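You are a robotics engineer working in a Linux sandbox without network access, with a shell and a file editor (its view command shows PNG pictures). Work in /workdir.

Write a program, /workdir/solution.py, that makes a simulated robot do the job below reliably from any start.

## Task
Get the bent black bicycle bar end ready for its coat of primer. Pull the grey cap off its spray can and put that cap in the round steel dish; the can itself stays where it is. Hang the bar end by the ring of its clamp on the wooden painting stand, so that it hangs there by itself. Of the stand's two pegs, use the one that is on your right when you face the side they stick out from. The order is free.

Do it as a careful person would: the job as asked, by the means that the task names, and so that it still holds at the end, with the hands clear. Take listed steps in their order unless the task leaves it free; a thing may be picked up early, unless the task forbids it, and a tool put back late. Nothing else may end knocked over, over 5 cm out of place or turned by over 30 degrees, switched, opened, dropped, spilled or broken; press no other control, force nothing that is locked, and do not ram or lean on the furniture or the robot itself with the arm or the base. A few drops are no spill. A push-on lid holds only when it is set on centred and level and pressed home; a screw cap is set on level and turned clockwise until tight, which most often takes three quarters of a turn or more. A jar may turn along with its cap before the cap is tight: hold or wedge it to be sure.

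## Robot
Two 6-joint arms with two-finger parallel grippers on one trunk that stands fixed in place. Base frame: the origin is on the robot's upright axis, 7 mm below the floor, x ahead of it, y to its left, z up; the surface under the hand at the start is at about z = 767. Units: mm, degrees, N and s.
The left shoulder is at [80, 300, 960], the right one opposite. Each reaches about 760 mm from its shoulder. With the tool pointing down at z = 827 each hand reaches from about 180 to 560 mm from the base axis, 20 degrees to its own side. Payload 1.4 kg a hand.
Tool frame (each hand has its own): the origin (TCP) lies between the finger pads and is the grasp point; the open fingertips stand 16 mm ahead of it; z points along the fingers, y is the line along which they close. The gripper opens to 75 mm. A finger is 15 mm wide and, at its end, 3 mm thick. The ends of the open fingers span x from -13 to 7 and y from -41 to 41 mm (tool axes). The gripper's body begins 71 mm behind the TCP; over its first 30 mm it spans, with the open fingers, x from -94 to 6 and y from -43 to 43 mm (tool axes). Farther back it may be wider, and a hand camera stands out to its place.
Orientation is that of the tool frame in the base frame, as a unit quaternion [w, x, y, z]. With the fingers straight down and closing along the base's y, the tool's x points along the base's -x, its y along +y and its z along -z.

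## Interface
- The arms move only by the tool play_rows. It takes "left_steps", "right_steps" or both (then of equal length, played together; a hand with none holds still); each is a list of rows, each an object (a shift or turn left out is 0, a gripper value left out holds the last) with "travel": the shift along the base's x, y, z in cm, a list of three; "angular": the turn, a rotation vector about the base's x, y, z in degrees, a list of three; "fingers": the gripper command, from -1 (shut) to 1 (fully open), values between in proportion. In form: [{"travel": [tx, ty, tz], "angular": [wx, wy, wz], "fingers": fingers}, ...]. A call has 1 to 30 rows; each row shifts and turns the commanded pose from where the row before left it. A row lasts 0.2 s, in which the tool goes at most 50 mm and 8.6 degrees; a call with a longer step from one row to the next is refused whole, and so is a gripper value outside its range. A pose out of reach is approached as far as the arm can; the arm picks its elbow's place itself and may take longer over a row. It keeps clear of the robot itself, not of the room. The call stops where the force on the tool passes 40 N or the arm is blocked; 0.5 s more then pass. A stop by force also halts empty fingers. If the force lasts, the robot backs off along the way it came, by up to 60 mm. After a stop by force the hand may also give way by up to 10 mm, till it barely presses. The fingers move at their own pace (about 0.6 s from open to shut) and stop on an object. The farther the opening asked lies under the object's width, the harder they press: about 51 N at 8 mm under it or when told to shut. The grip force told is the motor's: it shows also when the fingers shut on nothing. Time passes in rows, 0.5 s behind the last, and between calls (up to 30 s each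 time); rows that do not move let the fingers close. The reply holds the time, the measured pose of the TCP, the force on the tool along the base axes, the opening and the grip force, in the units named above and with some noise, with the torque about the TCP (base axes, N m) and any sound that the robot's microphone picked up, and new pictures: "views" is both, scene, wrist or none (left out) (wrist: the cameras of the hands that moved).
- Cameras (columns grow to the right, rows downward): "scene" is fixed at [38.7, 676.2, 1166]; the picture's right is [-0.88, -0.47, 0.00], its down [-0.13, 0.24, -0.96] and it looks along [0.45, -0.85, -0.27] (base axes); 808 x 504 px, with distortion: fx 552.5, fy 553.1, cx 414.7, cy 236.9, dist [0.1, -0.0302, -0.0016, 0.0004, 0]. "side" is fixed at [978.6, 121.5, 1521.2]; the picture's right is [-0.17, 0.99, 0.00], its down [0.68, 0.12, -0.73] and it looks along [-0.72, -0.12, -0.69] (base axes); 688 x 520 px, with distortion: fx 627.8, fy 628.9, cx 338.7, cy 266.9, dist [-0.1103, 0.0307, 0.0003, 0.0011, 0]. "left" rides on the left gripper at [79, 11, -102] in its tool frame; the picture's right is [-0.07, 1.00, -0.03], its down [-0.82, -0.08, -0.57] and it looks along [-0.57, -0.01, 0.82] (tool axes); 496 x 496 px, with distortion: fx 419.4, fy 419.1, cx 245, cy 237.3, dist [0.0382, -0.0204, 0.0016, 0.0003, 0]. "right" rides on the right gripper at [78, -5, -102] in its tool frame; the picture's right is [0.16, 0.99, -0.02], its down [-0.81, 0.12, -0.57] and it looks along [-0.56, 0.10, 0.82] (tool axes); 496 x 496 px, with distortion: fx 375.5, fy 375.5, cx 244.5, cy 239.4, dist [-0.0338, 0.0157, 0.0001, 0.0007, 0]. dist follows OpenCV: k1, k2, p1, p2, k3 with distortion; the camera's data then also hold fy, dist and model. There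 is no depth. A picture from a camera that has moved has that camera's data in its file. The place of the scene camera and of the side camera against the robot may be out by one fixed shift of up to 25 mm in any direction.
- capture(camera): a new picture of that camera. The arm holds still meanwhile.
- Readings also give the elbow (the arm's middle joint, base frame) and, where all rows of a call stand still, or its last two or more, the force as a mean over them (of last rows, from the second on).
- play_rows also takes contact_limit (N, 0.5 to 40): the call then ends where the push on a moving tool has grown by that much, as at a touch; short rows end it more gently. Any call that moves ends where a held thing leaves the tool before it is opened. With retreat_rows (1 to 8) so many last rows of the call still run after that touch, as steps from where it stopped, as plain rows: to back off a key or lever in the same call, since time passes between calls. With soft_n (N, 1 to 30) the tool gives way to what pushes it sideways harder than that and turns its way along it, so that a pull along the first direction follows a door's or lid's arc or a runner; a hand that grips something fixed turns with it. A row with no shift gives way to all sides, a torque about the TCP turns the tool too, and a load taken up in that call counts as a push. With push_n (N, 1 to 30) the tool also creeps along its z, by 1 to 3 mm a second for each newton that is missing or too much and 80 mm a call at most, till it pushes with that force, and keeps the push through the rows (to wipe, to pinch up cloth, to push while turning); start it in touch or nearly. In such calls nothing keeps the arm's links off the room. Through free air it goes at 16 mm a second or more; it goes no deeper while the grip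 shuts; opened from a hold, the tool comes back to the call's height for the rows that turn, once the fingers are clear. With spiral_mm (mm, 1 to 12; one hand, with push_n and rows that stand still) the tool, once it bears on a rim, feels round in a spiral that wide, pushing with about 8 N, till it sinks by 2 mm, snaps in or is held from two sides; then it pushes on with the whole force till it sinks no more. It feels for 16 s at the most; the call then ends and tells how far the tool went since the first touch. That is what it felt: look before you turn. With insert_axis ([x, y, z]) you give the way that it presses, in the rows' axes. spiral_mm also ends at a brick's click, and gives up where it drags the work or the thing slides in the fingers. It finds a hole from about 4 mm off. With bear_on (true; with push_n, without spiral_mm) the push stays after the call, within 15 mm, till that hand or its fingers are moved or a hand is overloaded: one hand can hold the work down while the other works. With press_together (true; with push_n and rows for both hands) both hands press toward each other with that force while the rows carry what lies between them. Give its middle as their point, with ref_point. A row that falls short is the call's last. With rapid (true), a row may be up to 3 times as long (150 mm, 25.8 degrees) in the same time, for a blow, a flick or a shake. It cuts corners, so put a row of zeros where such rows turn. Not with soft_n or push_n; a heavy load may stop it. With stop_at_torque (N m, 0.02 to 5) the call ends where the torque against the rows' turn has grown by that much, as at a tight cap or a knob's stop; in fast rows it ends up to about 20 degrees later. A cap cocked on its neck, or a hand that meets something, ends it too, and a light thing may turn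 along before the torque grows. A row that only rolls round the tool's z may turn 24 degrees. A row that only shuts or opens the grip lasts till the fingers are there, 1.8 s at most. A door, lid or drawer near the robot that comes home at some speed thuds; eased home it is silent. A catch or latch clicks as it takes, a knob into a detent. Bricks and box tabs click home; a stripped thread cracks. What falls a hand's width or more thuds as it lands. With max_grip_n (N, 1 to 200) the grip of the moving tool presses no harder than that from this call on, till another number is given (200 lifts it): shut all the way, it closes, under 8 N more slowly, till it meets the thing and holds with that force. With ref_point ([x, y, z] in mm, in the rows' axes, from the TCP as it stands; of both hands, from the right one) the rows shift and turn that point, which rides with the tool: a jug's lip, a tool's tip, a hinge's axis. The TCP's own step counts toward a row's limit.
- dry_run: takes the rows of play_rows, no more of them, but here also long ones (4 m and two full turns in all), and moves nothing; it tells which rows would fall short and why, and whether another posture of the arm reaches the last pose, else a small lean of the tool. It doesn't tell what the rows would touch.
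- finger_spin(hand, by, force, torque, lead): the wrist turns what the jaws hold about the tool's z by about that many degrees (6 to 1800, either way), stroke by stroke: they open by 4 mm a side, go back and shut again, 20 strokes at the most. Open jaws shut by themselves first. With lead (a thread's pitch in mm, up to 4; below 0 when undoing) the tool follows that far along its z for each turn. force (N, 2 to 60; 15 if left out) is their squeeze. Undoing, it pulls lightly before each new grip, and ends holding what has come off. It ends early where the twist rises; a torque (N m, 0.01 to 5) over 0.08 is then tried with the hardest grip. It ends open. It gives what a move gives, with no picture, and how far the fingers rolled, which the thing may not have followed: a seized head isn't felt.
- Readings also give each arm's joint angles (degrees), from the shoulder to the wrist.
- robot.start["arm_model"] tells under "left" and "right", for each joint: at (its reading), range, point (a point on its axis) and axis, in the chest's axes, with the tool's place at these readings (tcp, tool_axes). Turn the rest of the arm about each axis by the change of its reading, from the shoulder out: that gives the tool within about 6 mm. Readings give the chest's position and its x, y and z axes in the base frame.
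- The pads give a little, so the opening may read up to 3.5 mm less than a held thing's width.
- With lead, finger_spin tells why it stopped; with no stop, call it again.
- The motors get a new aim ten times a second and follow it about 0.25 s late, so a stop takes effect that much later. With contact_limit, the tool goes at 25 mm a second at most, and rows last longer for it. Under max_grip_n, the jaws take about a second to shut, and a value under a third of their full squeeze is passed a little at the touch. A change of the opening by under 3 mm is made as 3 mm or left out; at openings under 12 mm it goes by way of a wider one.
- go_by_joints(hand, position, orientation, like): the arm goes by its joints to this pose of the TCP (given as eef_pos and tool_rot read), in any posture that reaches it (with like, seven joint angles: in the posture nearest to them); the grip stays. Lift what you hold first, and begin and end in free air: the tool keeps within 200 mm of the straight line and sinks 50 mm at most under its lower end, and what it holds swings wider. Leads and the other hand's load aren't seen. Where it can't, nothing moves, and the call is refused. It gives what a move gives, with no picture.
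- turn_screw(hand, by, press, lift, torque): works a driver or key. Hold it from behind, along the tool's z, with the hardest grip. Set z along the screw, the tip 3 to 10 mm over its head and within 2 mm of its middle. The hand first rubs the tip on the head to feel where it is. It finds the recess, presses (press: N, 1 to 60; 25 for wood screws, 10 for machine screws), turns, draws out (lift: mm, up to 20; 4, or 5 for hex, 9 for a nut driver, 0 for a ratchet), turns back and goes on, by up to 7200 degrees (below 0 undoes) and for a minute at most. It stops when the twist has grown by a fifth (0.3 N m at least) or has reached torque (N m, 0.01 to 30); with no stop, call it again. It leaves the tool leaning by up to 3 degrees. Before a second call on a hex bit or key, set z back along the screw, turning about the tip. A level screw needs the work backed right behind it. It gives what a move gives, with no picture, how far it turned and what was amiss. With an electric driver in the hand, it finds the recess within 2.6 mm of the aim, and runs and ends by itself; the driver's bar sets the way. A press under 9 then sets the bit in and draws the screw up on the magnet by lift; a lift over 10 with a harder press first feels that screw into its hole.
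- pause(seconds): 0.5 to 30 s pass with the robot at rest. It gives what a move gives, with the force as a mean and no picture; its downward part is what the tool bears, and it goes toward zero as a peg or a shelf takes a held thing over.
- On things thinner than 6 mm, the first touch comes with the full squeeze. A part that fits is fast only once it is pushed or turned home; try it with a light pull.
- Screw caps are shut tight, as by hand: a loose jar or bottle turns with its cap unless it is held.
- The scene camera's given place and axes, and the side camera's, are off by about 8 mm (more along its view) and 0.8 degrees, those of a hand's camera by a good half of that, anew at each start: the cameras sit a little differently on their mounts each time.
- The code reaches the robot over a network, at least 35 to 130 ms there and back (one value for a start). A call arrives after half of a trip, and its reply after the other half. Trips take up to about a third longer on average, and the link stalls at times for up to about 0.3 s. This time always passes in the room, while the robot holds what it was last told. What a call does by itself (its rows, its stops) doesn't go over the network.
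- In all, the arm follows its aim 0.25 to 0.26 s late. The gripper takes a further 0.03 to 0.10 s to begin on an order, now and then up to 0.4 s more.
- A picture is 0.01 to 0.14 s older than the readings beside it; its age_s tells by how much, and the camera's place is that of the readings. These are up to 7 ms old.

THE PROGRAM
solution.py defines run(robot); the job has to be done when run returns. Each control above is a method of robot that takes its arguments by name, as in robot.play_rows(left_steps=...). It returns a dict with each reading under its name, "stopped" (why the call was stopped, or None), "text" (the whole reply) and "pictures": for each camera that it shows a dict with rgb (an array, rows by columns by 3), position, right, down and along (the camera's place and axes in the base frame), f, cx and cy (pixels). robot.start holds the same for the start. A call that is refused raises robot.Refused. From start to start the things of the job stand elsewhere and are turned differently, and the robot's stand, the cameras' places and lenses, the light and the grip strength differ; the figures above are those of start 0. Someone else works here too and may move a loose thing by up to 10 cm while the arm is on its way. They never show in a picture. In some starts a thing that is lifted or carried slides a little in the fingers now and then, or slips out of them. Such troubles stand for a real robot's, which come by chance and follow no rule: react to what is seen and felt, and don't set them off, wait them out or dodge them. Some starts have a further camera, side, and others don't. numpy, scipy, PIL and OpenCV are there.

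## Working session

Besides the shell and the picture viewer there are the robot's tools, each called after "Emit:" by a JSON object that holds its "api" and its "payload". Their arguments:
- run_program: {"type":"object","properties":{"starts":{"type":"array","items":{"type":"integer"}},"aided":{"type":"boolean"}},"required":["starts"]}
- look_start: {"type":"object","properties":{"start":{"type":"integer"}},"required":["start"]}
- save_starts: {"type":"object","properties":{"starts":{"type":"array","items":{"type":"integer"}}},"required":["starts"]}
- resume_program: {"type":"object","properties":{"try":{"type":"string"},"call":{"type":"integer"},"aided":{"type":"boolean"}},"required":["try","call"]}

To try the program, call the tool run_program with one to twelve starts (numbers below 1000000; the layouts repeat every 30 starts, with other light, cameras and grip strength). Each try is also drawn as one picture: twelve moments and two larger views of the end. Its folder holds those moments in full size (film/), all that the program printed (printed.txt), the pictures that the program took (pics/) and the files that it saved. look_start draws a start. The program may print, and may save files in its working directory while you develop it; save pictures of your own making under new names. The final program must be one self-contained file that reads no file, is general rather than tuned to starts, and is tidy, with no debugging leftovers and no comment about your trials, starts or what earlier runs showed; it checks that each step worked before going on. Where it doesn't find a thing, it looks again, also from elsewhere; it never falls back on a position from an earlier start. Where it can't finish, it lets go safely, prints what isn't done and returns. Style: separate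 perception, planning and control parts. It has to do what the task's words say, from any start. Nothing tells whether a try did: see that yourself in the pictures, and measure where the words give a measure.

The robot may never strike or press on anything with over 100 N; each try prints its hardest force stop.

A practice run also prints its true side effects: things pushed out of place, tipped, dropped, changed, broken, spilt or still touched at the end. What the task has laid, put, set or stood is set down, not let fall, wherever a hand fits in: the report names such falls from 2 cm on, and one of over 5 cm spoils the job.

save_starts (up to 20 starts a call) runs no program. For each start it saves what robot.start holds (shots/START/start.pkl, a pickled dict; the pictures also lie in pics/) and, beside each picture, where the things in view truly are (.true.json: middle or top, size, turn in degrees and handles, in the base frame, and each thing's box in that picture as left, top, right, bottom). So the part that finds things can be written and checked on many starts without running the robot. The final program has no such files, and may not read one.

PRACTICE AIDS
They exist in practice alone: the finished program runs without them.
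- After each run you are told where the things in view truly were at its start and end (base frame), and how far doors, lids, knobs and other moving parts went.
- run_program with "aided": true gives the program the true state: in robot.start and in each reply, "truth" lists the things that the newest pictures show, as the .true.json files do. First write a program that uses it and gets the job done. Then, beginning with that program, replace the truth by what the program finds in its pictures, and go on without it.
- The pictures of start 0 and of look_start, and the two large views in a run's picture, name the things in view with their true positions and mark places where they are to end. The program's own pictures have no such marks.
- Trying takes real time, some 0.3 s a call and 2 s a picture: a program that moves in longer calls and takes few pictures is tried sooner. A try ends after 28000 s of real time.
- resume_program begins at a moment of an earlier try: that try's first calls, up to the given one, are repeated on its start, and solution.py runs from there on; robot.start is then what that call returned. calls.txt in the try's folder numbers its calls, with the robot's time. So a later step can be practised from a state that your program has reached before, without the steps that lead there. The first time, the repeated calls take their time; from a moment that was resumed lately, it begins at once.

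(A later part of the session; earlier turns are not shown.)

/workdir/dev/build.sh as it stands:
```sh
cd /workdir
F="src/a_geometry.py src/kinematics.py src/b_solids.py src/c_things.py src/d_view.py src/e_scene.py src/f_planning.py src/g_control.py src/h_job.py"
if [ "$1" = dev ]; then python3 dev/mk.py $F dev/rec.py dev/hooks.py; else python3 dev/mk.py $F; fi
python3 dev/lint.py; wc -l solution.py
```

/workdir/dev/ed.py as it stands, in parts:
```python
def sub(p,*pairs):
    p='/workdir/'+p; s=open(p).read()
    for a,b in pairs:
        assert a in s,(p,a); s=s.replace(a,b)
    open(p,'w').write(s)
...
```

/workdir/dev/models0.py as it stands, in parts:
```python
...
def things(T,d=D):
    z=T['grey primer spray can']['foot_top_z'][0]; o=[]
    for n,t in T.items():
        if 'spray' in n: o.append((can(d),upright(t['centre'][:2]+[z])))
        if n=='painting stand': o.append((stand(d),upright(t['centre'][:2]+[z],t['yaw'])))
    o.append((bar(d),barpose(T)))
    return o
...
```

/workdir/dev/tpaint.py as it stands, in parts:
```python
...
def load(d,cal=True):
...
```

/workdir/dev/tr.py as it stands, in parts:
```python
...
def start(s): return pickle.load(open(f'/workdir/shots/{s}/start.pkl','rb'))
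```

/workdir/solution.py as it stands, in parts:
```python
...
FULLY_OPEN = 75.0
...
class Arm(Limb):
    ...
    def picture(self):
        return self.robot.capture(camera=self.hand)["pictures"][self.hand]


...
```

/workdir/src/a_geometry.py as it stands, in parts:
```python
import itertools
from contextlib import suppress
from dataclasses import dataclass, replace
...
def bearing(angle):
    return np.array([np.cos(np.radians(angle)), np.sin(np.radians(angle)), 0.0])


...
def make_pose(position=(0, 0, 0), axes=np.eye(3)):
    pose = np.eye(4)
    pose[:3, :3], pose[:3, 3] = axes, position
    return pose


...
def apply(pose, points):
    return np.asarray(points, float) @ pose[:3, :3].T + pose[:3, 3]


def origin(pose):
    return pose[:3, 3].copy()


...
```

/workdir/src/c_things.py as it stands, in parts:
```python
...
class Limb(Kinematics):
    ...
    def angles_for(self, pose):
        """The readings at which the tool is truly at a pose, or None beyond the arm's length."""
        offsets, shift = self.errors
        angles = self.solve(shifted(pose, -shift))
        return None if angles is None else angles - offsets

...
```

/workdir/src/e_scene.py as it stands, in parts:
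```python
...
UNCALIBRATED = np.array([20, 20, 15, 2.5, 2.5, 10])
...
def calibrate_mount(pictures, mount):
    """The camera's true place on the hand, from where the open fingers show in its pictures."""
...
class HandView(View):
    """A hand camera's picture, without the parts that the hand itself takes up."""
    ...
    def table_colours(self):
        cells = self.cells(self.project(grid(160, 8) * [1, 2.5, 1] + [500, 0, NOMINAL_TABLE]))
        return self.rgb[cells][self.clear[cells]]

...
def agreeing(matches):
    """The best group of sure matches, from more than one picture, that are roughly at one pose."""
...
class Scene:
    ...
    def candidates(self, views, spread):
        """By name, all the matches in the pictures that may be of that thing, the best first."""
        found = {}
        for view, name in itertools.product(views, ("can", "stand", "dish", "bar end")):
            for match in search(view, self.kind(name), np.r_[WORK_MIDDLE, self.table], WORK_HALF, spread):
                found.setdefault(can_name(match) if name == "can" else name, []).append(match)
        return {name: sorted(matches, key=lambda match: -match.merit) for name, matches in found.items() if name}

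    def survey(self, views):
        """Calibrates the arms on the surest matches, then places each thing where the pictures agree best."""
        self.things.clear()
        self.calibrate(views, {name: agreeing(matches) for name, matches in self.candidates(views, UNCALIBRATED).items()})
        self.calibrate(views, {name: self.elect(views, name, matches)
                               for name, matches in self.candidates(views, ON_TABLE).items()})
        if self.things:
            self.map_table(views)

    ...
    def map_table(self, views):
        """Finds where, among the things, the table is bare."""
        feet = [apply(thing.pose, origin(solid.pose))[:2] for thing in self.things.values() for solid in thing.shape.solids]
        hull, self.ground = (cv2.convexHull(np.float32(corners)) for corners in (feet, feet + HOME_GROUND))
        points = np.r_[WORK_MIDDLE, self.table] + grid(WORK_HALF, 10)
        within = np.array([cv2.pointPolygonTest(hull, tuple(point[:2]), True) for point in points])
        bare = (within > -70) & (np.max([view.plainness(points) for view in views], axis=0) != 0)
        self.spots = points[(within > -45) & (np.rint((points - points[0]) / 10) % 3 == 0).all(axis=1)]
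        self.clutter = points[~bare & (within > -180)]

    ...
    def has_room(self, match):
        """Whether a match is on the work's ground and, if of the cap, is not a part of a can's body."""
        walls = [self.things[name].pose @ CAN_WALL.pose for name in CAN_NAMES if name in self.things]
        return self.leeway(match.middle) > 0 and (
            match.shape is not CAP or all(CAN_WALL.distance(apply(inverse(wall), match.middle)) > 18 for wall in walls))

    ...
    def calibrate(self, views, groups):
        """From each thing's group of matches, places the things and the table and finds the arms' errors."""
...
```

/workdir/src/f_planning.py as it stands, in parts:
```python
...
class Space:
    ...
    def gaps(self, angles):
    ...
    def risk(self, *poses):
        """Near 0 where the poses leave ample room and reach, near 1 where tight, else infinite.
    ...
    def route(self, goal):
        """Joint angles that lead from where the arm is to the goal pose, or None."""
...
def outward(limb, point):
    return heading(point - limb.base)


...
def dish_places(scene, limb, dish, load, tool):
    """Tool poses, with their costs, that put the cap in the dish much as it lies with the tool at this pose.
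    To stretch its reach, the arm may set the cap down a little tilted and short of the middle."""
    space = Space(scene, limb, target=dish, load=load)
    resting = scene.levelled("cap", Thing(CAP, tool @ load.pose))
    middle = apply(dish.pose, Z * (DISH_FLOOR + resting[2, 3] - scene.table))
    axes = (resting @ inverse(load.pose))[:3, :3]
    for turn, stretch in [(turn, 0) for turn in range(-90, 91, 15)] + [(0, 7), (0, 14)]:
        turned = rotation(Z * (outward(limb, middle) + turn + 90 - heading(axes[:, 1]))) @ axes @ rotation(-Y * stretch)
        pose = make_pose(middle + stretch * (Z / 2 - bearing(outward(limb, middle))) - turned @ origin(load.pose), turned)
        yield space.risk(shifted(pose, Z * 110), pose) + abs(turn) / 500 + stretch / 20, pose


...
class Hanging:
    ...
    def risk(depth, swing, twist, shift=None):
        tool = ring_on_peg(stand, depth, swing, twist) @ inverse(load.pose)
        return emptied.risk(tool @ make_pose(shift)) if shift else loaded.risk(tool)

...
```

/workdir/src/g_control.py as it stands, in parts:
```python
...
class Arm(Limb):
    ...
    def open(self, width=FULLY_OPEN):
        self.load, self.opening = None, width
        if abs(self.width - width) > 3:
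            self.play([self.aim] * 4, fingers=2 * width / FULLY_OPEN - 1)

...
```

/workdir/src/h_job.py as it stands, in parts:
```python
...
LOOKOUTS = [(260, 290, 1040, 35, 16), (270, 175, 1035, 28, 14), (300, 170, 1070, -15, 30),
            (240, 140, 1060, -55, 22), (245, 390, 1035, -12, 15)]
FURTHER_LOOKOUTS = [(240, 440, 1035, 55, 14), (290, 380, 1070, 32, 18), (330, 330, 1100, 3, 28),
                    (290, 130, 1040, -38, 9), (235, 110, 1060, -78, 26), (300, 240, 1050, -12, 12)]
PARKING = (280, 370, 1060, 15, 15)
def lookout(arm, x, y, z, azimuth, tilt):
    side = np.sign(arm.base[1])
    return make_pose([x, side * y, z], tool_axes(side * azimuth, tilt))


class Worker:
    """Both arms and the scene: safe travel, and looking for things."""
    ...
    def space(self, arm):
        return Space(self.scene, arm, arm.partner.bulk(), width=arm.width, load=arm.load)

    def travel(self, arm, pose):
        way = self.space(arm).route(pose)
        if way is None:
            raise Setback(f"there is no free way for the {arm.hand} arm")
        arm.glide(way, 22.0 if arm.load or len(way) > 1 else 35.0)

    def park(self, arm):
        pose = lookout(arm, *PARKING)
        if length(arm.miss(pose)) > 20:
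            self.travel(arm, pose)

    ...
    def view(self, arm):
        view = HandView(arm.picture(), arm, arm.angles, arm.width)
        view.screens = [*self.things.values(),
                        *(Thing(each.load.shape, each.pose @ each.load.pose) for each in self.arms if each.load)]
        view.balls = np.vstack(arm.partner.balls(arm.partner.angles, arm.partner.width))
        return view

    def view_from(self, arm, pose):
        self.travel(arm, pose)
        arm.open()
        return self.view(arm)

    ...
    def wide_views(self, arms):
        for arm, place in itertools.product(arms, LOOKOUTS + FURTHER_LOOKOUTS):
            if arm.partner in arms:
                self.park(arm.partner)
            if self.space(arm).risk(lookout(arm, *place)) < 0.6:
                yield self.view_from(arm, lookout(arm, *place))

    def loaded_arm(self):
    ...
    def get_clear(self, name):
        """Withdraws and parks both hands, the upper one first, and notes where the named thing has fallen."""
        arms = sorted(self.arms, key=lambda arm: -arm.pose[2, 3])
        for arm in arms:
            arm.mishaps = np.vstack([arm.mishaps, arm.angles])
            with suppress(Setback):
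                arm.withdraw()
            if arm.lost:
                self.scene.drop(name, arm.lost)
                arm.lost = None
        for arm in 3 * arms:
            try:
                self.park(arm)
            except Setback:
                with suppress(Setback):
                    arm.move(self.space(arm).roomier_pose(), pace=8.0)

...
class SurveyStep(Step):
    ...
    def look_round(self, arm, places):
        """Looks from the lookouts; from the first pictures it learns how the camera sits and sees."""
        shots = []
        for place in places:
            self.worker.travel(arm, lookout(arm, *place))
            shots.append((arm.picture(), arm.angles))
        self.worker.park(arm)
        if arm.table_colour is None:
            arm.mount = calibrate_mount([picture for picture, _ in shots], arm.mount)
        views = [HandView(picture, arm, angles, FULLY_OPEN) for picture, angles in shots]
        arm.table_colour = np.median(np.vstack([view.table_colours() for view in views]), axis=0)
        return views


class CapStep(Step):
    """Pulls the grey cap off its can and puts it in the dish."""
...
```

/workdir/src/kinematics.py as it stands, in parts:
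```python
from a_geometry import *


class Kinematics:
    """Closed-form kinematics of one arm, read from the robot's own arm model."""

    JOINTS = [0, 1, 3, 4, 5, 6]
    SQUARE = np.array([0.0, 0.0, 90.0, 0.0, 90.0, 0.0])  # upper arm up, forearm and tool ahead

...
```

```bash
cd /workdir/dev && cat ed.py && python3 - <<'E'
import sys,pickle
sys.path.insert(0,'/workdir/src')
from h_job import *
st=pickle.load(open('/workdir/shots/1/start.pkl','rb'))
class R: start=st
w=Worker(R)
for arm in w.arms:
    for p in LOOKOUTS+FURTHER_LOOKOUTS+[PARKING]:
        arm.partner.angles=arm.partner.angles_for(lookout(arm.partner,*PARKING))
        sp=w.space(arm); pose=lookout(arm,*p)
        r=sp.route(pose)
        print(arm.hand,p,round(sp.risk(pose),2),None if r is None else len(r), np.round(sp.gaps(arm.angles_for(pose))))
        arm.angles=arm.angles_for(pose)
E
awk 'length>120{print FILENAME": "FNR": "length}' ../src/*.py
```

```text
def sub(p,*pairs):
    p='/workdir/'+p; s=open(p).read()
    for a,b in pairs:
        assert a in s,(p,a); s=s.replace(a,b)
    open(p,'w').write(s)
def between(p,a,b,new):
    p='/workdir/'+p; s=open(p).read(); i=s.index(a); j=s.index(b,i) if b else len(s); open(p,'w').write(s[:i]+new+s[j:])
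left (260, 290, 1040, 35, 16) 0.28 1 [131. 261. 224.  87. 460.]
left (270, 175, 1035, 28, 14) 0.37 1 [162. 256. 269. 137. 364.]
left (300, 170, 1070, -15, 30) 0.03 1 [140. 291. 207.  89. 412.]
left (240, 140, 1060, -55, 22) 0.11 1 [138. 281. 248.  68. 358.]
left (245, 390, 1035, -12, 15) 0.24 1 [134. 256. 117.  88. 473.]
left (240, 440, 1035, 55, 14) 0.16 1 [133. 256.  88.  62. 475.]
left (290, 380, 1070, 32, 18) 0.27 1 [159. 291. 130.  67. 489.]
left (330, 330, 1100, 3, 28) 0.12 1 [168. 321. 129.  80. 496.]
left (290, 130, 1040, -38, 9) 0.34 1 [175. 261. 208.  66. 346.]
left (235, 110, 1060, -78, 26) 0.08 1 [151. 281. 247. 103. 331.]
left (300, 240, 1050, -12, 12) 0.3 1 [156. 271. 206.  59. 478.]
left (280, 370, 1060, 15, 15) 0.3 1 [151. 281. 136.  55. 489.]
right (260, 290, 1040, 35, 16) 0.28 1 [131. 261. 238.  87. 460.]
right (270, 175, 1035, 28, 14) 0.37 1 [162. 256. 233. 137. 363.]
right (300, 170, 1070, -15, 30) 0.03 1 [140. 291. 227.  89. 412.]
right (240, 140, 1060, -55, 22) 0.1 1 [138. 281. 311.  68. 358.]
right (245, 390, 1035, -12, 15) 0.24 1 [134. 256. 194.  88. 473.]
right (240, 440, 1035, 55, 14) 0.16 1 [133. 256. 126.  62. 475.]
right (290, 380, 1070, 32, 18) 0.27 1 [159. 291. 159.  67. 489.]
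right (330, 330, 1100, 3, 28) 0.12 1 [168. 321. 176.  80. 496.]
right (290, 130, 1040, -38, 9) 0.34 1 [175. 261. 256.  66. 346.]
right (235, 110, 1060, -78, 26) 0.08 1 [151. 281. 317. 103. 331.]
right (300, 240, 1050, -12, 12) 0.3 1 [156. 271. 230.  59. 478.]
right (280, 370, 1060, 15, 15) 0.3 1 [151. 281. 185.  55. 489.]
../src/e_scene.py: 223: 122
../src/e_scene.py: 245: 124
../src/f_planning.py: 173: 122
```

```bash
cd /workdir/dev && python3 - <<'E'
from ed import *
sub('src/h_job.py',
("""        for arm, place in itertools.product(arms, LOOKOUTS + FURTHER_LOOKOUTS):
            if arm.partner in arms:
                self.park(arm.partner)
            if self.space(arm).risk(lookout(arm, *place)) < 0.6:
                yield self.view_from(arm, lookout(arm, *place))
""","""        for arm in arms:
            if arm.partner in arms:
                self.park(arm.partner)
            for pose in self.free_lookouts(arm, LOOKOUTS + FURTHER_LOOKOUTS):
                if arm.partner in arms:
                    self.park(arm.partner)
                yield self.view_from(arm, pose)
"""))
sub('src/h_job.py',
("""        for arm in arms:
            if arm.partner in arms:
                self.park(arm.partner)
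            for pose in self.free_lookouts(arm, LOOKOUTS + FURTHER_LOOKOUTS):
                if arm.partner in arms:
                    self.park(arm.partner)
                yield self.view_from(arm, pose)
""","""        for arm, place in itertools.product(arms, LOOKOUTS + FURTHER_LOOKOUTS):
            if arm.partner in arms:
                self.park(arm.partner)
            if self.has_room(arm, lookout(arm, *place)):
                yield self.view_from(arm, lookout(arm, *place))
"""),
("""    def travel(self, arm, pose):
""","""    def has_room(self, arm, pose):
        return self.space(arm).risk(pose) < 0.6

    def travel(self, arm, pose):
"""),
("""        for place in places:
            self.worker.travel(arm, lookout(arm, *place))
            shots.append((arm.picture(), arm.angles))
        self.worker.park(arm)
        if arm.table_colour is None:
            arm.mount = calibrate_mount([picture for picture, _ in shots], arm.mount)
        views = [HandView(picture, arm, angles, FULLY_OPEN) for picture, angles in shots]
        arm.table_colour = np.median(np.vstack([view.table_colours() for view in views]), axis=0)
        return views
""","""        for place in places:
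            if self.worker.has_room(arm, lookout(arm, *place)):
                self.worker.travel(arm, lookout(arm, *place))
                shots.append((arm.picture(), arm.angles))
        self.worker.park(arm)
        if first:
            arm.mount = calibrate_mount([picture for picture, _ in shots], arm.mount)
        views = [HandView(picture, arm, angles, FULLY_OPEN) for picture, angles in shots]
        if first:
            arm.table_colour = np.median(np.vstack([view.table_colours() for view in views]), axis=0)
        return views
"""),
("""        shots = []
        for place in places:""","""        shots, first = [], arm.table_colour is None
        for place in places:"""))
sub('src/e_scene.py',
("""        self.calibrate(views, {name: agreeing(matches) for name, matches in self.candidates(views, UNCALIBRATED).items()})
""","""        self.calibrate(views, {name: agreeing(matches)
                               for name, matches in self.candidates(views, UNCALIBRATED).items()})
"""),
("""        feet = [apply(thing.pose, origin(solid.pose))[:2] for thing in self.things.values() for solid in thing.shape.solids]
""","""        feet = [apply(thing.pose, origin(solid.pose))[:2]
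                for thing in self.things.values() for solid in thing.shape.solids]
"""))
sub('src/f_planning.py',
("""        pose = make_pose(middle + stretch * (Z / 2 - bearing(outward(limb, middle))) - turned @ origin(load.pose), turned)
""","""        spot = middle + stretch * (Z / 2 - bearing(outward(limb, middle)))
        pose = make_pose(spot - turned @ origin(load.pose), turned)
"""))
sub('src/a_geometry.py',("import itertools\n",'''"""Puts the grey spray can's cap in the steel dish and hangs the bar end on the stand's right peg.

The hands' cameras find the things by fitting their shapes to the edges in the pictures, which
also calibrates the arms. One hand holds the can down while the other pulls the cap off; one hand
threads the bar end's ring onto the peg while the other watches. Each step is checked by a new look.
"""
import itertools
'''))
sub('src/kinematics.py',("from a_geometry import *\n\n\n","""from a_geometry import *

# ======================================================================================
# The arms' kinematics.
# ======================================================================================


"""))
sub('src/b_solids.py',("from a_geometry import *\n\n\n","""from a_geometry import *

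# ======================================================================================
# Solids: their distances, what they hide, and their outlines.
# ======================================================================================


"""))
E
cd /workdir; awk 'length>120{print FILENAME": "FNR": "length}' src/*.py; sh dev/build.sh; grep -n -B4 -A4 '^# =====' solution.py | sed -n 1,60p; sh dev/build.sh dev
```

```text
2260 solution.py
13-import numpy as np
14-from scipy.spatial.distance import cdist
15-from scipy.spatial.transform import Rotation
16-
17:# ======================================================================================
18-# Geometry. Lengths are in mm, angles in degrees, poses are 4 x 4 matrices.
19:# ======================================================================================
20-
21-X, Y, Z = np.eye(3)
22-HANDS = ("left", "right")
23-
--
110-    """Tool axes with the fingers tilted from straight down towards an azimuth."""
111-    return rotation(Z * azimuth) @ rotation(Y * (180.0 - tilt)) @ rotation(Z * roll)
112-
113-
114:# ======================================================================================
115-# The arms' kinematics.
116:# ======================================================================================
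117-
118-
119-class Kinematics:
120-    """Closed-form kinematics of one arm, read from the robot's own arm model."""
--
186-        return sum(weight * np.cross(axes, place - points)[:, 2] * (np.arange(6) < bearers)
187-                   for weight, place, bearers in weights) / 1000
188-
189-
190:# ======================================================================================
191-# Solids: their distances, what they hide, and their outlines.
192:# ======================================================================================
193-
194-
195-def slab_span(start, ray, half):
196-    """The stretch of the rays start + t * ray over which a coordinate stays within +-half."""
--
321-        showing = ~self.hides(eye, points)
322-        return points[showing], tangents[showing]
323-
324-
325:# ======================================================================================
326-# What the things of the job, and the robot itself, look like.
327:# ======================================================================================
328-
329-# A spray can, from the middle of its foot. The label's borders show as circles.
330-CAP_RADIUS, CAP_HALF, CAP_SEAT = 32.5, 22.5, 178.5
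331-CAN_WALL = Rod(Z * 3, Z * 152, 33.0, rims=(0.18, 0.775))
--
471-        return (moved_balls(tool, tips), np.vstack([moved_balls(tool, HAND_BALLS), [*motor, 42], forearm]),
472-                np.linspace([*points[1], 42], [*points[2], 42], 6))
473-
474-
475:# ======================================================================================
476-# Perception: pictures, and the fitting of shapes to the edges in them.
477:# ======================================================================================
478-
479-
480-def sample(image, pixels):
481-    """The image's values at fractional pixels."""
--
2345 solution.py
```

Emit:
{"api": "run_program", "payload": {"starts": [241,259,260,253,254,255]}}

```text
start 241: the program ran to its end; ended at 427 s after 147 calls; force stops 0; side effects: none; picture: runs/026_start241/film.png
truly, at the start (base frame, mm): grey primer spray can middle [461.0, -39.0, 840.0], turned -65.0 degrees; grey primer can cap middle [461.0, -39.0, 931.0], turned -65.0 degrees; steel parts dish middle [586.0, -158.0, 774.0], turned -36.0 degrees; right bar end middle [386.0, 188.0, 766.0], turned -135.0 degrees; right dowel top [698.0, 54.0, 1012.0], turned -116.0 degrees; gloss blue spray can middle [345.0, 335.0, 840.0], turned -50.0 degrees; gloss blue can cap middle [345.0, 335.0, 931.0], turned -50.0 degrees; pinch bolt middle [470.0, 232.0, 773.0], turned -135.0 degrees; gloss red spray can middle [254.0, 415.0, 840.0], turned -105.0 degrees; gloss red can cap middle [254.0, 415.0, 931.0], turned -105.0 degrees; blue rag middle [568.0, 377.0, 753.0], its own corners [[462.0, 371.0, 753.0], [573.0, 272.0, 753.0], [672.0, 383.0, 753.0], [562.0, 482.0, 753.0]], 100% lying open; painting stand middle [729.0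, 117.0, 897.0], turned -116.0 degrees; polishing mop middle [754.0, -124.0, 775.0], turned -15.0 degrees; bar of polishing compound middle [804.0, -393.0, 765.0], turned -41.0 degrees
truly, at the end (base frame, mm): grey primer spray can middle [462.0, -39.0, 840.0], turned -65.0 degrees; grey primer can cap middle [597.0, -159.0, 790.0], turned -128.0 degrees; steel parts dish middle [586.0, -158.0, 774.0], turned -36.0 degrees; right bar end middle [669.0, 70.0, 933.0], turned 112.0 degrees; right dowel top [698.0, 54.0, 1012.0], turned -116.0 degrees; gloss red can cap middle [254.0, 415.0, 931.0], turned -105.0 degrees; gloss blue can cap middle [345.0, 335.0, 931.0], turned -50.0 degrees; gloss red spray can middle [254.0, 415.0, 840.0], turned -105.0 degrees; gloss blue spray can middle [345.0, 335.0, 840.0], turned -50.0 degrees; grey primer spray nozzle middle [462.0, -39.0, 937.0], slid to -0.0 (shut 0.0, open 3.0); blue rag middle [568.0, 377.0, 753.0], its own corners [[462.0, 371.0, 753.0], [573.0, 272.0, 753.0], [672.0, 383.0, 753.0], [562.0, 482.0, 753.0]], 100% lying open
truly, parts that move: grey primer spray nozzle slides from 0 (shut) to 3 (open) mm: -0 at the start, -0 to -0 on the way, -0 at the end
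The job is done.

start 259: the program ran to its end; ended at 630 s after 205 calls; force stops 0; side effects: none; picture: runs/026_start259/film.png
truly, at the start (base frame, mm): grey primer spray can middle [452.0, 205.0, 849.0], turned -63.0 degrees; grey primer can cap middle [452.0, 205.0, 940.0], turned -63.0 degrees; steel parts dish middle [368.0, 60.0, 784.0], turned -62.0 degrees; right bar end middle [231.0, 484.0, 776.0], turned -145.0 degrees; right dowel top [537.0, 352.0, 1022.0], turned -118.0 degrees; hex key middle [549.0, -211.0, 764.0], turned -44.0 degrees; bar of polishing compound middle [617.0, -119.0, 774.0], turned -45.0 degrees; painting stand middle [571.0, 414.0, 906.0], turned -118.0 degrees; gloss blue spray can middle [200.0, 623.0, 849.0], turned -32.0 degrees; gloss blue can cap middle [200.0, 623.0, 940.0], turned -32.0 degrees; sanding block middle [752.0, -176.0, 776.0], turned -94.0 degrees; blue rag middle [422.0, 663.0, 762.0], its own corners [[316.0, 661.0, 762.0], [423.0, 557.0, 762.0], [527.0, 664.0, 762.0], [422.0, 768.0, 762.0]], 100% lying open; polishing mop middle [686.0, 137.0, 785.0], turned -48.0 degrees
truly, at the end (base frame, mm): grey primer spray can middle [452.0, 206.0, 849.0], turned -64.0 degrees; grey primer can cap middle [370.0, 58.0, 799.0], turned -28.0 degrees; steel parts dish middle [368.0, 60.0, 784.0], turned -62.0 degrees; right bar end middle [508.0, 369.0, 943.0], turned 115.0 degrees; right dowel top [537.0, 352.0, 1022.0], turned -118.0 degrees; pinch bolt middle [533.0, 352.0, 1032.0], turned 115.0 degrees; grey primer spray nozzle middle [452.0, 206.0, 947.0], slid to -0.0 (shut 0.0, open 3.0); gloss blue can cap middle [200.0, 623.0, 940.0], turned -32.0 degrees; gloss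 blue spray can middle [200.0, 623.0, 849.0], turned -32.0 degrees; painting stand middle [571.0, 414.0, 906.0], turned -118.0 degrees; gloss red can cap middle [122.0, 727.0, 940.0], turned -20.0 degrees; hex key middle [549.0, -211.0, 764.0], turned -44.0 degrees; blue rag middle [422.0, 663.0, 762.0], its own corners [[316.0, 661.0, 762.0], [423.0, 557.0, 762.0], [527.0, 664.0, 762.0], [422.0, 768.0, 762.0]], 100% lying open; gloss red spray can middle [122.0, 727.0, 849.0], turned -20.0 degrees
truly, parts that move: table vice screw turns from -634 (shut) to 2336 (open) degrees: 0 at the start, 0 to 0 on the way, 0 at the end; grey primer spray nozzle slides from 0 (shut) to 3 (open) mm: -0 at the start, -0 to -0 on the way, -0 at the end; table vice jaw slides from -7 (shut) to 26 (open) mm: 0 at the start, 0 to 0 on the way, 0 at the end
Setback in hanging the bar end on the right peg: the left hand lost what it held.
The job is done.

start 260: the program ran to its end; ended at 431 s after 155 calls; force stops 0; side effects: none; picture: runs/026_start260/film.png
truly, at the start (base frame, mm): grey primer spray can middle [463.0, -134.0, 842.0], turned -68.0 degrees; grey primer can cap middle [463.0, -134.0, 933.0], turned -68.0 degrees; steel parts dish middle [601.0, -170.0, 775.0], turned -151.0 degrees; right bar end middle [402.0, 194.0, 769.0], turned -148.0 degrees; right dowel top [710.0, 59.0, 1015.0], turned -125.0 degrees; pinch bolt middle [494.0, 218.0, 775.0], turned -148.0 degrees; gloss blue spray can middle [374.0, 358.0, 842.0], turned -50.0 degrees; gloss blue can cap middle [374.0, 358.0, 933.0], turned -50.0 degrees; blue rag middle [618.0, 379.0, 755.0], its own corners [[512.0, 381.0, 755.0], [616.0, 274.0, 755.0], [723.0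, 378.0, 755.0], [620.0, 484.0, 755.0]], 100% lying open; gloss red spray can middle [319.0, 442.0, 842.0], turned -52.0 degrees; gloss red can cap middle [319.0, 442.0, 933.0], turned -52.0 degrees; painting stand middle [749.0, 117.0, 899.0], turned -125.0 degrees; hex key middle [692.0, -446.0, 757.0], turned -62.0 degrees; bar of polishing compound middle [785.0, -387.0, 767.0], turned -49.0 degrees
truly, at the end (base frame, mm): grey primer spray can middle [463.0, -134.0, 842.0], turned -68.0 degrees; grey primer can cap middle [605.0, -170.0, 791.0], turned -63.0 degrees; steel parts dish middle [601.0, -170.0, 775.0], turned -151.0 degrees; right bar end middle [692.0, 75.0, 935.0], turned 97.0 degrees; right dowel top [710.0, 59.0, 1015.0], turned -125.0 degrees; gloss red can cap middle [319.0, 442.0, 933.0], turned -52.0 degrees; gloss blue can cap middle [374.0, 358.0, 933.0], turned -50.0 degrees; gloss red spray can middle [319.0, 442.0, 842.0], turned -52.0 degrees; gloss blue spray can middle [374.0, 358.0, 842.0], turned -50.0 degrees; grey primer spray nozzle middle [463.0, -134.0, 940.0], slid to -0.0 (shut 0.0, open 3.0)
truly, parts that move: grey primer spray nozzle slides from 0 (shut) to 3 (open) mm: -0 at the start, -0 to -0 on the way, -0 at the end
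The job is done.

start 253: the program ran to its end; ended at 493 s after 172 calls; force stops 0; side effects: none; picture: runs/026_start253/film.png
truly, at the start (base frame, mm): grey primer spray can middle [454.0, -1.0, 842.0], turned -126.0 degrees; grey primer can cap middle [454.0, -1.0, 933.0], turned -126.0 degrees; steel parts dish middle [441.0, -188.0, 774.0], turned -114.0 degrees; right bar end middle [533.0, 204.0, 769.0], turned 179.0 degrees; right dowel top [703.0, -104.0, 1015.0], turned -156.0 degrees; bar of polishing compound middle [463.0, -496.0, 767.0], turned -95.0 degrees; gloss blue spray can middle [627.0, 359.0, 842.0], turned -88.0 degrees; gloss blue can cap middle [627.0, 359.0, 933.0], turned -88.0 degrees; hex key middle [332.0, -525.0, 757.0], turned -122.0 degrees; pinch bolt middle [622.0, 174.0, 775.0], turned 179.0 degrees; gloss red spray can middle [624.0, 455.0, 842.0], turned -57.0 degrees; gloss red can cap middle [624.0, 455.0, 933.0], turned -57.0 degrees; polishing mop middle [674.0, -321.0, 778.0], turned -92.0 degrees; sanding block middle [481.0, -672.0, 770.0], turned -95.0 degrees; painting stand middle [767.0, -75.0, 900.0], turned -156.0 degrees
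truly, at the end (base frame, mm): grey primer spray can middle [453.0, -1.0, 842.0], turned -126.0 degrees; grey primer can cap middle [444.0, -188.0, 790.0], turned -162.0 degrees; steel parts dish middle [441.0, -188.0, 774.0], turned -114.0 degrees; right bar end middle [698.0, -87.0, 935.0], turned 68.0 degrees; right dowel top [703.0, -104.0, 1015.0], turned -156.0 degrees; hex key middle [332.0, -525.0, 757.0], turned -122.0 degrees; gloss blue can cap middle [627.0, 359.0, 933.0], turned -88.0 degrees; bar of polishing compound middle [463.0, -496.0, 767.0], turned -95.0 degrees; gloss red can cap middle [624.0, 455.0, 933.0], turned -57.0 degrees; gloss blue spray can middle [627.0, 359.0, 842.0], turned -88.0 degrees; gloss red spray can middle [624.0, 455.0, 842.0], turned -57.0 degrees; grey primer spray nozzle middle [453.0, -1.0, 940.0], slid to -0.0 (shut 0.0, open 3.0)
truly, parts that move: grey primer spray nozzle slides from 0 (shut) to 3 (open) mm: -0 at the start, -0 to -0 on the way, -0 at the end; table vice screw turns from -634 (shut) to 2336 (open) degrees: 0 at the start, 0 to 0 on the way, 0 at the end
The job is done.

start 254: the program ran to its end; ended at 680 s after 243 calls; force stops 0; side effects: none; picture: runs/026_start254/film.png
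truly, at the start (base frame, mm): grey primer spray can middle [429.0, -70.0, 852.0], turned -178.0 degrees; grey primer can cap middle [429.0, -70.0, 943.0], turned -178.0 degrees; steel parts dish middle [529.0, -213.0, 784.0], turned -138.0 degrees; right bar end middle [551.0, 201.0, 779.0], turned -176.0 degrees; right dowel top [741.0, -76.0, 1025.0], turned -159.0 degrees; gloss blue spray can middle [619.0, 362.0, 852.0], turned -139.0 degrees; gloss blue can cap middle [619.0, 362.0, 943.0], turned -139.0 degrees; gloss red spray can middle [594.0, 459.0, 852.0], turned -133.0 degrees; gloss red can cap middle [594.0, 459.0, 943.0], turned -133.0 degrees; hex key middle [483.0, -530.0, 767.0], turned -101.0 degrees; bar of polishing compound middle [554.0, -508.0, 777.0], turned -89.0 degrees; pinch bolt middle [643.0, 179.0, 785.0], turned -176.0 degrees; polishing mop middle [704.0, -271.0, 788.0], turned -133.0 degrees; sanding block middle [579.0, -683.0, 780.0], turned -38.0 degrees; blue rag middle [826.0, 247.0, 765.0], its own corners [[737.0, 305.0, 765.0], [768.0, 159.0, 765.0], [914.0, 190.0, 765.0], [884.0, 334.0, 765.0]], 100% lying open
truly, at the end (base frame, mm): grey primer spray can middle [429.0, -71.0, 852.0], turned -178.0 degrees; grey primer can cap middle [528.0, -216.0, 800.0], turned 100.0 degrees; steel parts dish middle [529.0, -213.0, 784.0], turned -138.0 degrees; right bar end middle [734.0, -56.0, 945.0], turned 96.0 degrees; right dowel top [741.0, -76.0, 1025.0], turned -159.0 degrees; gloss red can cap middle [594.0, 459.0, 943.0], turned -133.0 degrees; grey primer spray nozzle middle [429.0, -71.0, 950.0], slid to -0.0 (shut 0.0, open 3.0); gloss blue can cap middle [619.0, 362.0, 943.0], turned -139.0 degrees; hex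 key middle [483.0, -530.0, 767.0], turned -101.0 degrees; gloss red spray can middle [594.0, 459.0, 852.0], turned -133.0 degrees; gloss blue spray can middle [619.0, 362.0, 852.0], turned -139.0 degrees; bar of polishing compound middle [554.0, -508.0, 777.0], turned -89.0 degrees
truly, parts that move: grey primer spray nozzle slides from 0 (shut) to 3 (open) mm: -0 at the start, -0 to -0 on the way, -0 at the end; table vice screw turns from -634 (shut) to 2336 (open) degrees: 0 at the start, 0 to 0 on the way, 0 at the end; table vice jaw slides from -7 (shut) to 26 (open) mm: 0 at the start, 0 to 0 on the way, 0 at the end
Setback in hanging the bar end on the right peg: the left hand lost what it held.
Setback in hanging the bar end on the right peg: the left hand lost what it held.
Setback in hanging the bar end on the right peg: the left hand lost what it held.
The job is done.

start 255: the program ran to its end; ended at 524 s after 183 calls; force stops 0; side effects: none; picture: runs/026_start255/film.png
truly, at the start (base frame, mm): grey primer spray can middle [547.0, -17.0, 841.0], turned 144.0 degrees; grey primer can cap middle [547.0, -17.0, 933.0], turned 144.0 degrees; steel parts dish middle [419.0, -271.0, 775.0], turned -179.0 degrees; right bar end middle [577.0, 208.0, 768.0], turned -179.0 degrees; right dowel top [690.0, -111.0, 1014.0], turned -164.0 degrees; hex key middle [373.0, -457.0, 756.0], turned -122.0 degrees; bar of polishing compound middle [463.0, -484.0, 766.0], turned -90.0 degrees; gloss blue spray can middle [660.0, 337.0, 841.0], turned -55.0 degrees; gloss blue can cap middle [660.0, 337.0, 933.0], turned -55.0 degrees; gloss red spray can middle [653.0, 450.0, 841.0], turned -138.0 degrees; polishing mop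 middle [677.0, -337.0, 777.0], turned -114.0 degrees; pinch bolt middle [668.0, 181.0, 775.0], turned -179.0 degrees; sanding block middle [463.0, -661.0, 769.0], turned -88.0 degrees; painting stand middle [757.0, -91.0, 899.0], turned -164.0 degrees
truly, at the end (base frame, mm): grey primer spray can middle [547.0, -17.0, 841.0], turned 146.0 degrees; grey primer can cap middle [422.0, -272.0, 791.0], turned 87.0 degrees; steel parts dish middle [419.0, -271.0, 775.0], turned -179.0 degrees; right bar end middle [687.0, -98.0, 934.0], turned 65.0 degrees; right dowel top [690.0, -111.0, 1014.0], turned -164.0 degrees; hex key middle [373.0, -457.0, 756.0], turned -122.0 degrees; bar of polishing compound middle [463.0, -484.0, 766.0], turned -90.0 degrees; gloss blue can cap middle [660.0, 337.0, 933.0], turned -55.0 degrees; gloss blue spray can middle [660.0, 337.0, 841.0], turned -55.0 degrees; gloss red spray can middle [653.0, 450.0, 841.0], turned -138.0 degrees
truly, parts that move: grey primer spray nozzle slides from 0 (shut) to 3 (open) mm: -0 at the start, -0 to -0 on the way, -0 at the end; table vice screw turns from -634 (shut) to 2336 (open) degrees: 0 at the start, 0 to 0 on the way, 0 at the end
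The job is done.
```

```bash
cd /workdir/dev && python3 sm.py 026 2>&1 | cut -c1-260 | head -60; ls ../runs/026_start254; cat hooks.py | head -70
```

```text
241 | hold l | #48 pop@6.5 | bar r x74 [0 28] | H 30 20 8 34 | R2[-4 -42  -2] | R2[0 -21   0] | R2[0 -3  1] | R2[-2 34 -1] | END #147 72
253 | hold l | #53 pop@8.0 | bar l x140 [0 14] via [485 135] | bar r x141 [16  0] | H 50 20 0 45 | R2[0 -38  -4] | R2[0 -20   1] | R2[-1 -2  1] | R2[0 46 -2] | END #172 87
254 | hold l | #55 pop@8.0 | bar l x138 [-16  27] 
   #101 SETBACK the left hand lost what it held 
   #109 see l bar end True 0.73/0.92 [702.2 257.9 776.1] d [12.9 98.8 -3.5] tilt 2.6 v30 | bar l x140 [0 -28] | WARN turn over 
   #126 SETBACK the left hand lost what it held 
   #134 see l bar end True 0.76/1.00 [691.2 224.3 777.2] d [-16.6 -29.3 -3.2] tilt 3.3 v36 | bar l x140 [0 -28] 
   #152 SETBACK the left hand lost what it held 
   #160 see l bar end True 0.65/1.00 [684.7 211.1 777.5] d [-8.8 -23.3 -1.1] tilt 1.8 v41 | bar l x140 [0 -28] | WARN turn over | H 0 0 0 45 | R2[-2 -40  -4] | R2[0 -24   0] | R2[-1 -2  0] | R2[0 50  1] | END #243 100
255 | hold l | #61 pop@15.5 | bar l x140 [0 28] via [485 -105] | move l [2.8 -3.6 12.9] | bar r x141 [16 13] | H 80 30 0 45 | R2[-6 -40   0] | R2[-2 -19   0] | R2[0 -4  0] | R2[2 42  1] | END #183 90
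259 | hold r | #82 pop@14.0 | bar l x48 [-16 -12] 
   #128 SETBACK the left hand lost what it held 
   #136 see l bar end True 0.83/1.00 [337.6 471.8 776.7] d [25.6 2.6 0.5] tilt 3.1 v40 | bar l x48 [-16   0] | H 0 0 8 34 | R2[-2 -45  11] | R2[0 -20  -2] | R2[0 -2 -1] | R2[0 34  0] | END #205 188
260 | hold l | #63 pop@14.0 | bar l x138 [-16  27] | H 10 10 8 45 | R2[-3 -39   5] | R2[-2 -20  -1] | R2[1 -1  0] | R2[0 46  0] | END #155 69
calls.pkl
calls.txt
film
film.png
log.txt
pics
printed.txt
solution.py
v01_find.jpg
v02_find.jpg
v03_find.jpg
v04_find.jpg
v05_find.jpg
v06_find.jpg
v07_find.jpg
v08_find.jpg
v09_find.jpg
v10_find.jpg
v11_greycan.jpg
v12_greycan.jpg
v13_greycan.jpg
v14_greycan.jpg
v15_greycan.jpg
v16_load.jpg
v17_load.jpg
v18_dish.jpg
v19_load.jpg
v20_dish.jpg
v21_load.jpg
v22_cap.jpg
v23_dish.jpg
v24_stand.jpg
v25_barend.jpg
v26_barend.jpg
v27_barend.jpg
v28_load.jpg
v29_stand.jpg
v30_barend.jpg
v31_barend.jpg
v32_barend.jpg
v33_barend.jpg
v34_load.jpg
v35_stand.jpg
v36_barend.jpg
v37_barend.jpg
v38_barend.jpg
v39_barend.jpg
v40_stand.jpg
v41_barend.jpg
v42_barend.jpg
v43_barend.jpg
v44_barend.jpg
v45_load.jpg
v46_load.jpg
v47_load.jpg
v48_load.jpg
v49_load.jpg
v50_rel.jpg
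v51_rel.jpg
v52_rel.jpg
v53_load.jpg
v54_rel.jpg
v55_rel.jpg
v56_rel.jpg
v57_load.jpg
v58_rel.jpg
v59_rel.jpg
v60_rel.jpg
v61_load.jpg
v62_rel.jpg
v63_rel.jpg
v64_rel.jpg
v65_stand.jpg
v66_barend.jpg
import traceback
_run=run; G={}; PICS=[]
def draw(view,items,k=1,gamma=.7):
    im=(255*(np.clip(view.rgb[...,::-1],0,255)/255)**gamma).astype(np.uint8).copy()
    for m in items:
        pts,px,_=view.outline(m.shape,m.pose); ok=view.sees(m.shape,apply(m.pose,pts))
        for u in px[ok]: cv2.circle(im,tuple(np.round(u*16).astype(int)),12,(0,255,0),-1,cv2.LINE_AA,4)
    return im[::-1,::-1].copy()
def pic(tag,view,items):
    PICS.append(tag); cv2.imwrite('v%02d_%s.jpg'%(len(PICS),tag.replace(' ','')),draw(view,items)); return 'v%02d'%len(PICS)
def wrapm(cls,name,after=None,before=None):
    f=getattr(cls,name)
    def g(*a,**k):
        t=_time.process_time(); b=before(*a,**k) if before else None
        r=f(*a,**k)
        if after: after(r,b,*a,**k)
        if _time.process_time()-t>3 and not before: say('   slow',name,round(_time.process_time()-t))
        return r
    setattr(cls,name,g)
class _NS:
    def __getattr__(s,n): return globals()[n]
    def __setattr__(s,n,v): globals()[n]=v
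NS=_NS()
nc=lambda:'#%d'%len(G['r'].calls)
def tiltof(P): return round(float(np.degrees(np.arccos(np.clip(abs(P[2,2]),0,1)))),1)
wrapm(Scene,'elect',lambda r,b,s,vs,n,c:say(' elect',n,len(r),'%.2f'%sum(m.seen*(m.support-.45) for m in r)))
def _sv(r,b,s,vs):
    say(*[' find '+v.limb.hand[0]+' '+pic('find',v,s.things.values()) for v in vs[-10:]])
    say('CAL table %.1f'%s.table,*[np.r_[a.errors] for a in G['w'].arms],'\n  ',*['%s %d,%d'%(n[:4],*origin(t.pose)[:2].round()) for n,t in s.things.items()])
wrapm(Scene,'survey',_sv)
wrapm(NS,'plan_relay',lambda r,b,*a:say('WARN relay',r and r.middle))
def _upd(r,b,s,v,n,P,within):
    m=r[0] if r else Match(v,s.kind(n).shape,P); say(nc(),'see',v.limb.hand[0],n,bool(r),'%.2f/%.2f'%(m.support,m.seen),origin(m.pose),'d',m.middle-apply(P,m.shape.middle),'tilt',tiltof(m.pose),pic(n,v,[m]),'confirm'*(within==60))
wrapm(Scene,'sightings',_upd)
wrapm(BarStep,'turn_over',None,lambda s,a:say('WARN turn over'))
def _tl(r,b,v,l):
    m=Match(v,l.shape,v.tool@l.pose); say(nc(),'load %.2f/%.2f'%(m.support,m.seen),*difference(b,l.pose),'z%.1f'%gripped_axis(l)[0][2],pic('load',v,[m]))
wrapm(NS,'track_load',_tl,lambda v,l:l.pose)
def _rel(r,b,o,vs,load,stand):
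    B=o.tool@load.pose; out=[]
    for v in [o]+vs:
        ms=[Match(v,BAR,B),Match(v,STAND,stand.pose)] if v is o else [track(v,Thing(BAR,B),ELSEWHERE),track(v,stand,ELSEWHERE*[1,1,1,.3,.3,.3])]
        out+=[pic('rel',v,ms)]+['%.2f/%.2f'%(m.support,m.seen) for m in ms]
    say(nc(),'REL',r,'ring',apply(inverse(stand.pose@RIGHT_PEG),origin(B)),'dload',*difference(b[0],load.pose),'dpeg',difference(b[1]@RIGHT_PEG,stand.pose@RIGHT_PEG)[0],*out)
    T=G['r'].T
    if 'pinch bolt' in T and 'right dowel' in T:
        A=stand.pose[:3,:3]; say('    truth-est bolt-dowel',(np.subtract(T['pinch bolt']['centre'],T['right dowel']['top'])-(apply(B,[-21.3,0,3.5])-apply(stand.pose,[70,0,260])))@A)
wrapm(NS,'relate_ring_to_peg',_rel,lambda o,vs,load,stand:(load.pose,stand.pose))
def _play(r,b,a,*x,**k):
    if r.get('heard'): say(nc(),'HEARD',r['heard'],r[a.hand+'_force'])
wrapm(Arm,'play',_play)
wrapm(Arm,'settle',lambda r,b,a,P,point=np.zeros(3),tolerance=0:say('   settle',a.hand[0],len(G['r'].calls)-b,a.miss(P,point)),lambda *a,**k:len(G['r'].calls))
wrapm(Arm,'move',lambda r,b,a,*P,pace=12:(pace<6 or length(a.miss(P[-1]))>6) and say('   move',a.hand[0],a.miss(P[-1],origin(a.load.pose) if a.load else np.zeros(3))))
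wrapm(Arm,'close',lambda r,b,a,f,w:say(nc(),'CLOSE',a.hand[0],a.width,origin(a.pose)))
wrapm(Arm,'straining',lambda r,b,a,f,q:f[2]>0 and say('   pull',f[2],origin(a.pose),origin(a.partner.pose)))
wrapm(NS,'plan_uncapping',lambda r,b,*a:r and say('PLAN cap holder',r[0].hand,[(round(heading(g.pose[:,2])),tiltof(g.pose)) for g in r[1::2]]))
wrapm(NS,'plan_bar',lambda r,b,*a:r and say('PLAN bar',r[0].hand,origin(r[1].pose),'lean,tilt',np.degrees(np.arcsin(r[1].pose[2,[1,0]]))*[1,-1],'via',r[2] and r[2].middle))
wrapm(NS,'plan_watching',lambda r,b,sc,l,h,st,H:say('PLAN',H.threading,H.parting,H.twist,H.depth,r and [apply(inverse(st.pose@RIGHT_PEG)@p,origin(l.mount)) for p in r]))
wrapm(Space,'route')
wrapm(Worker,'__init__',lambda r,b,w,robot:G.update(w=w))
_si=Setback.__init__
Setback.__init__=lambda s,*a:(_si(s,*a),say(nc(),'SETBACK',*a))[0]
def run(robot):
    G['r']=r=Rec(robot)
    try: _run(r); say('END',nc(),round(_time.process_time()))
    except Exception as e: say(traceback.format_exc(limit=-3)); print('EXC',repr(e)[:150])
    r.save()
```

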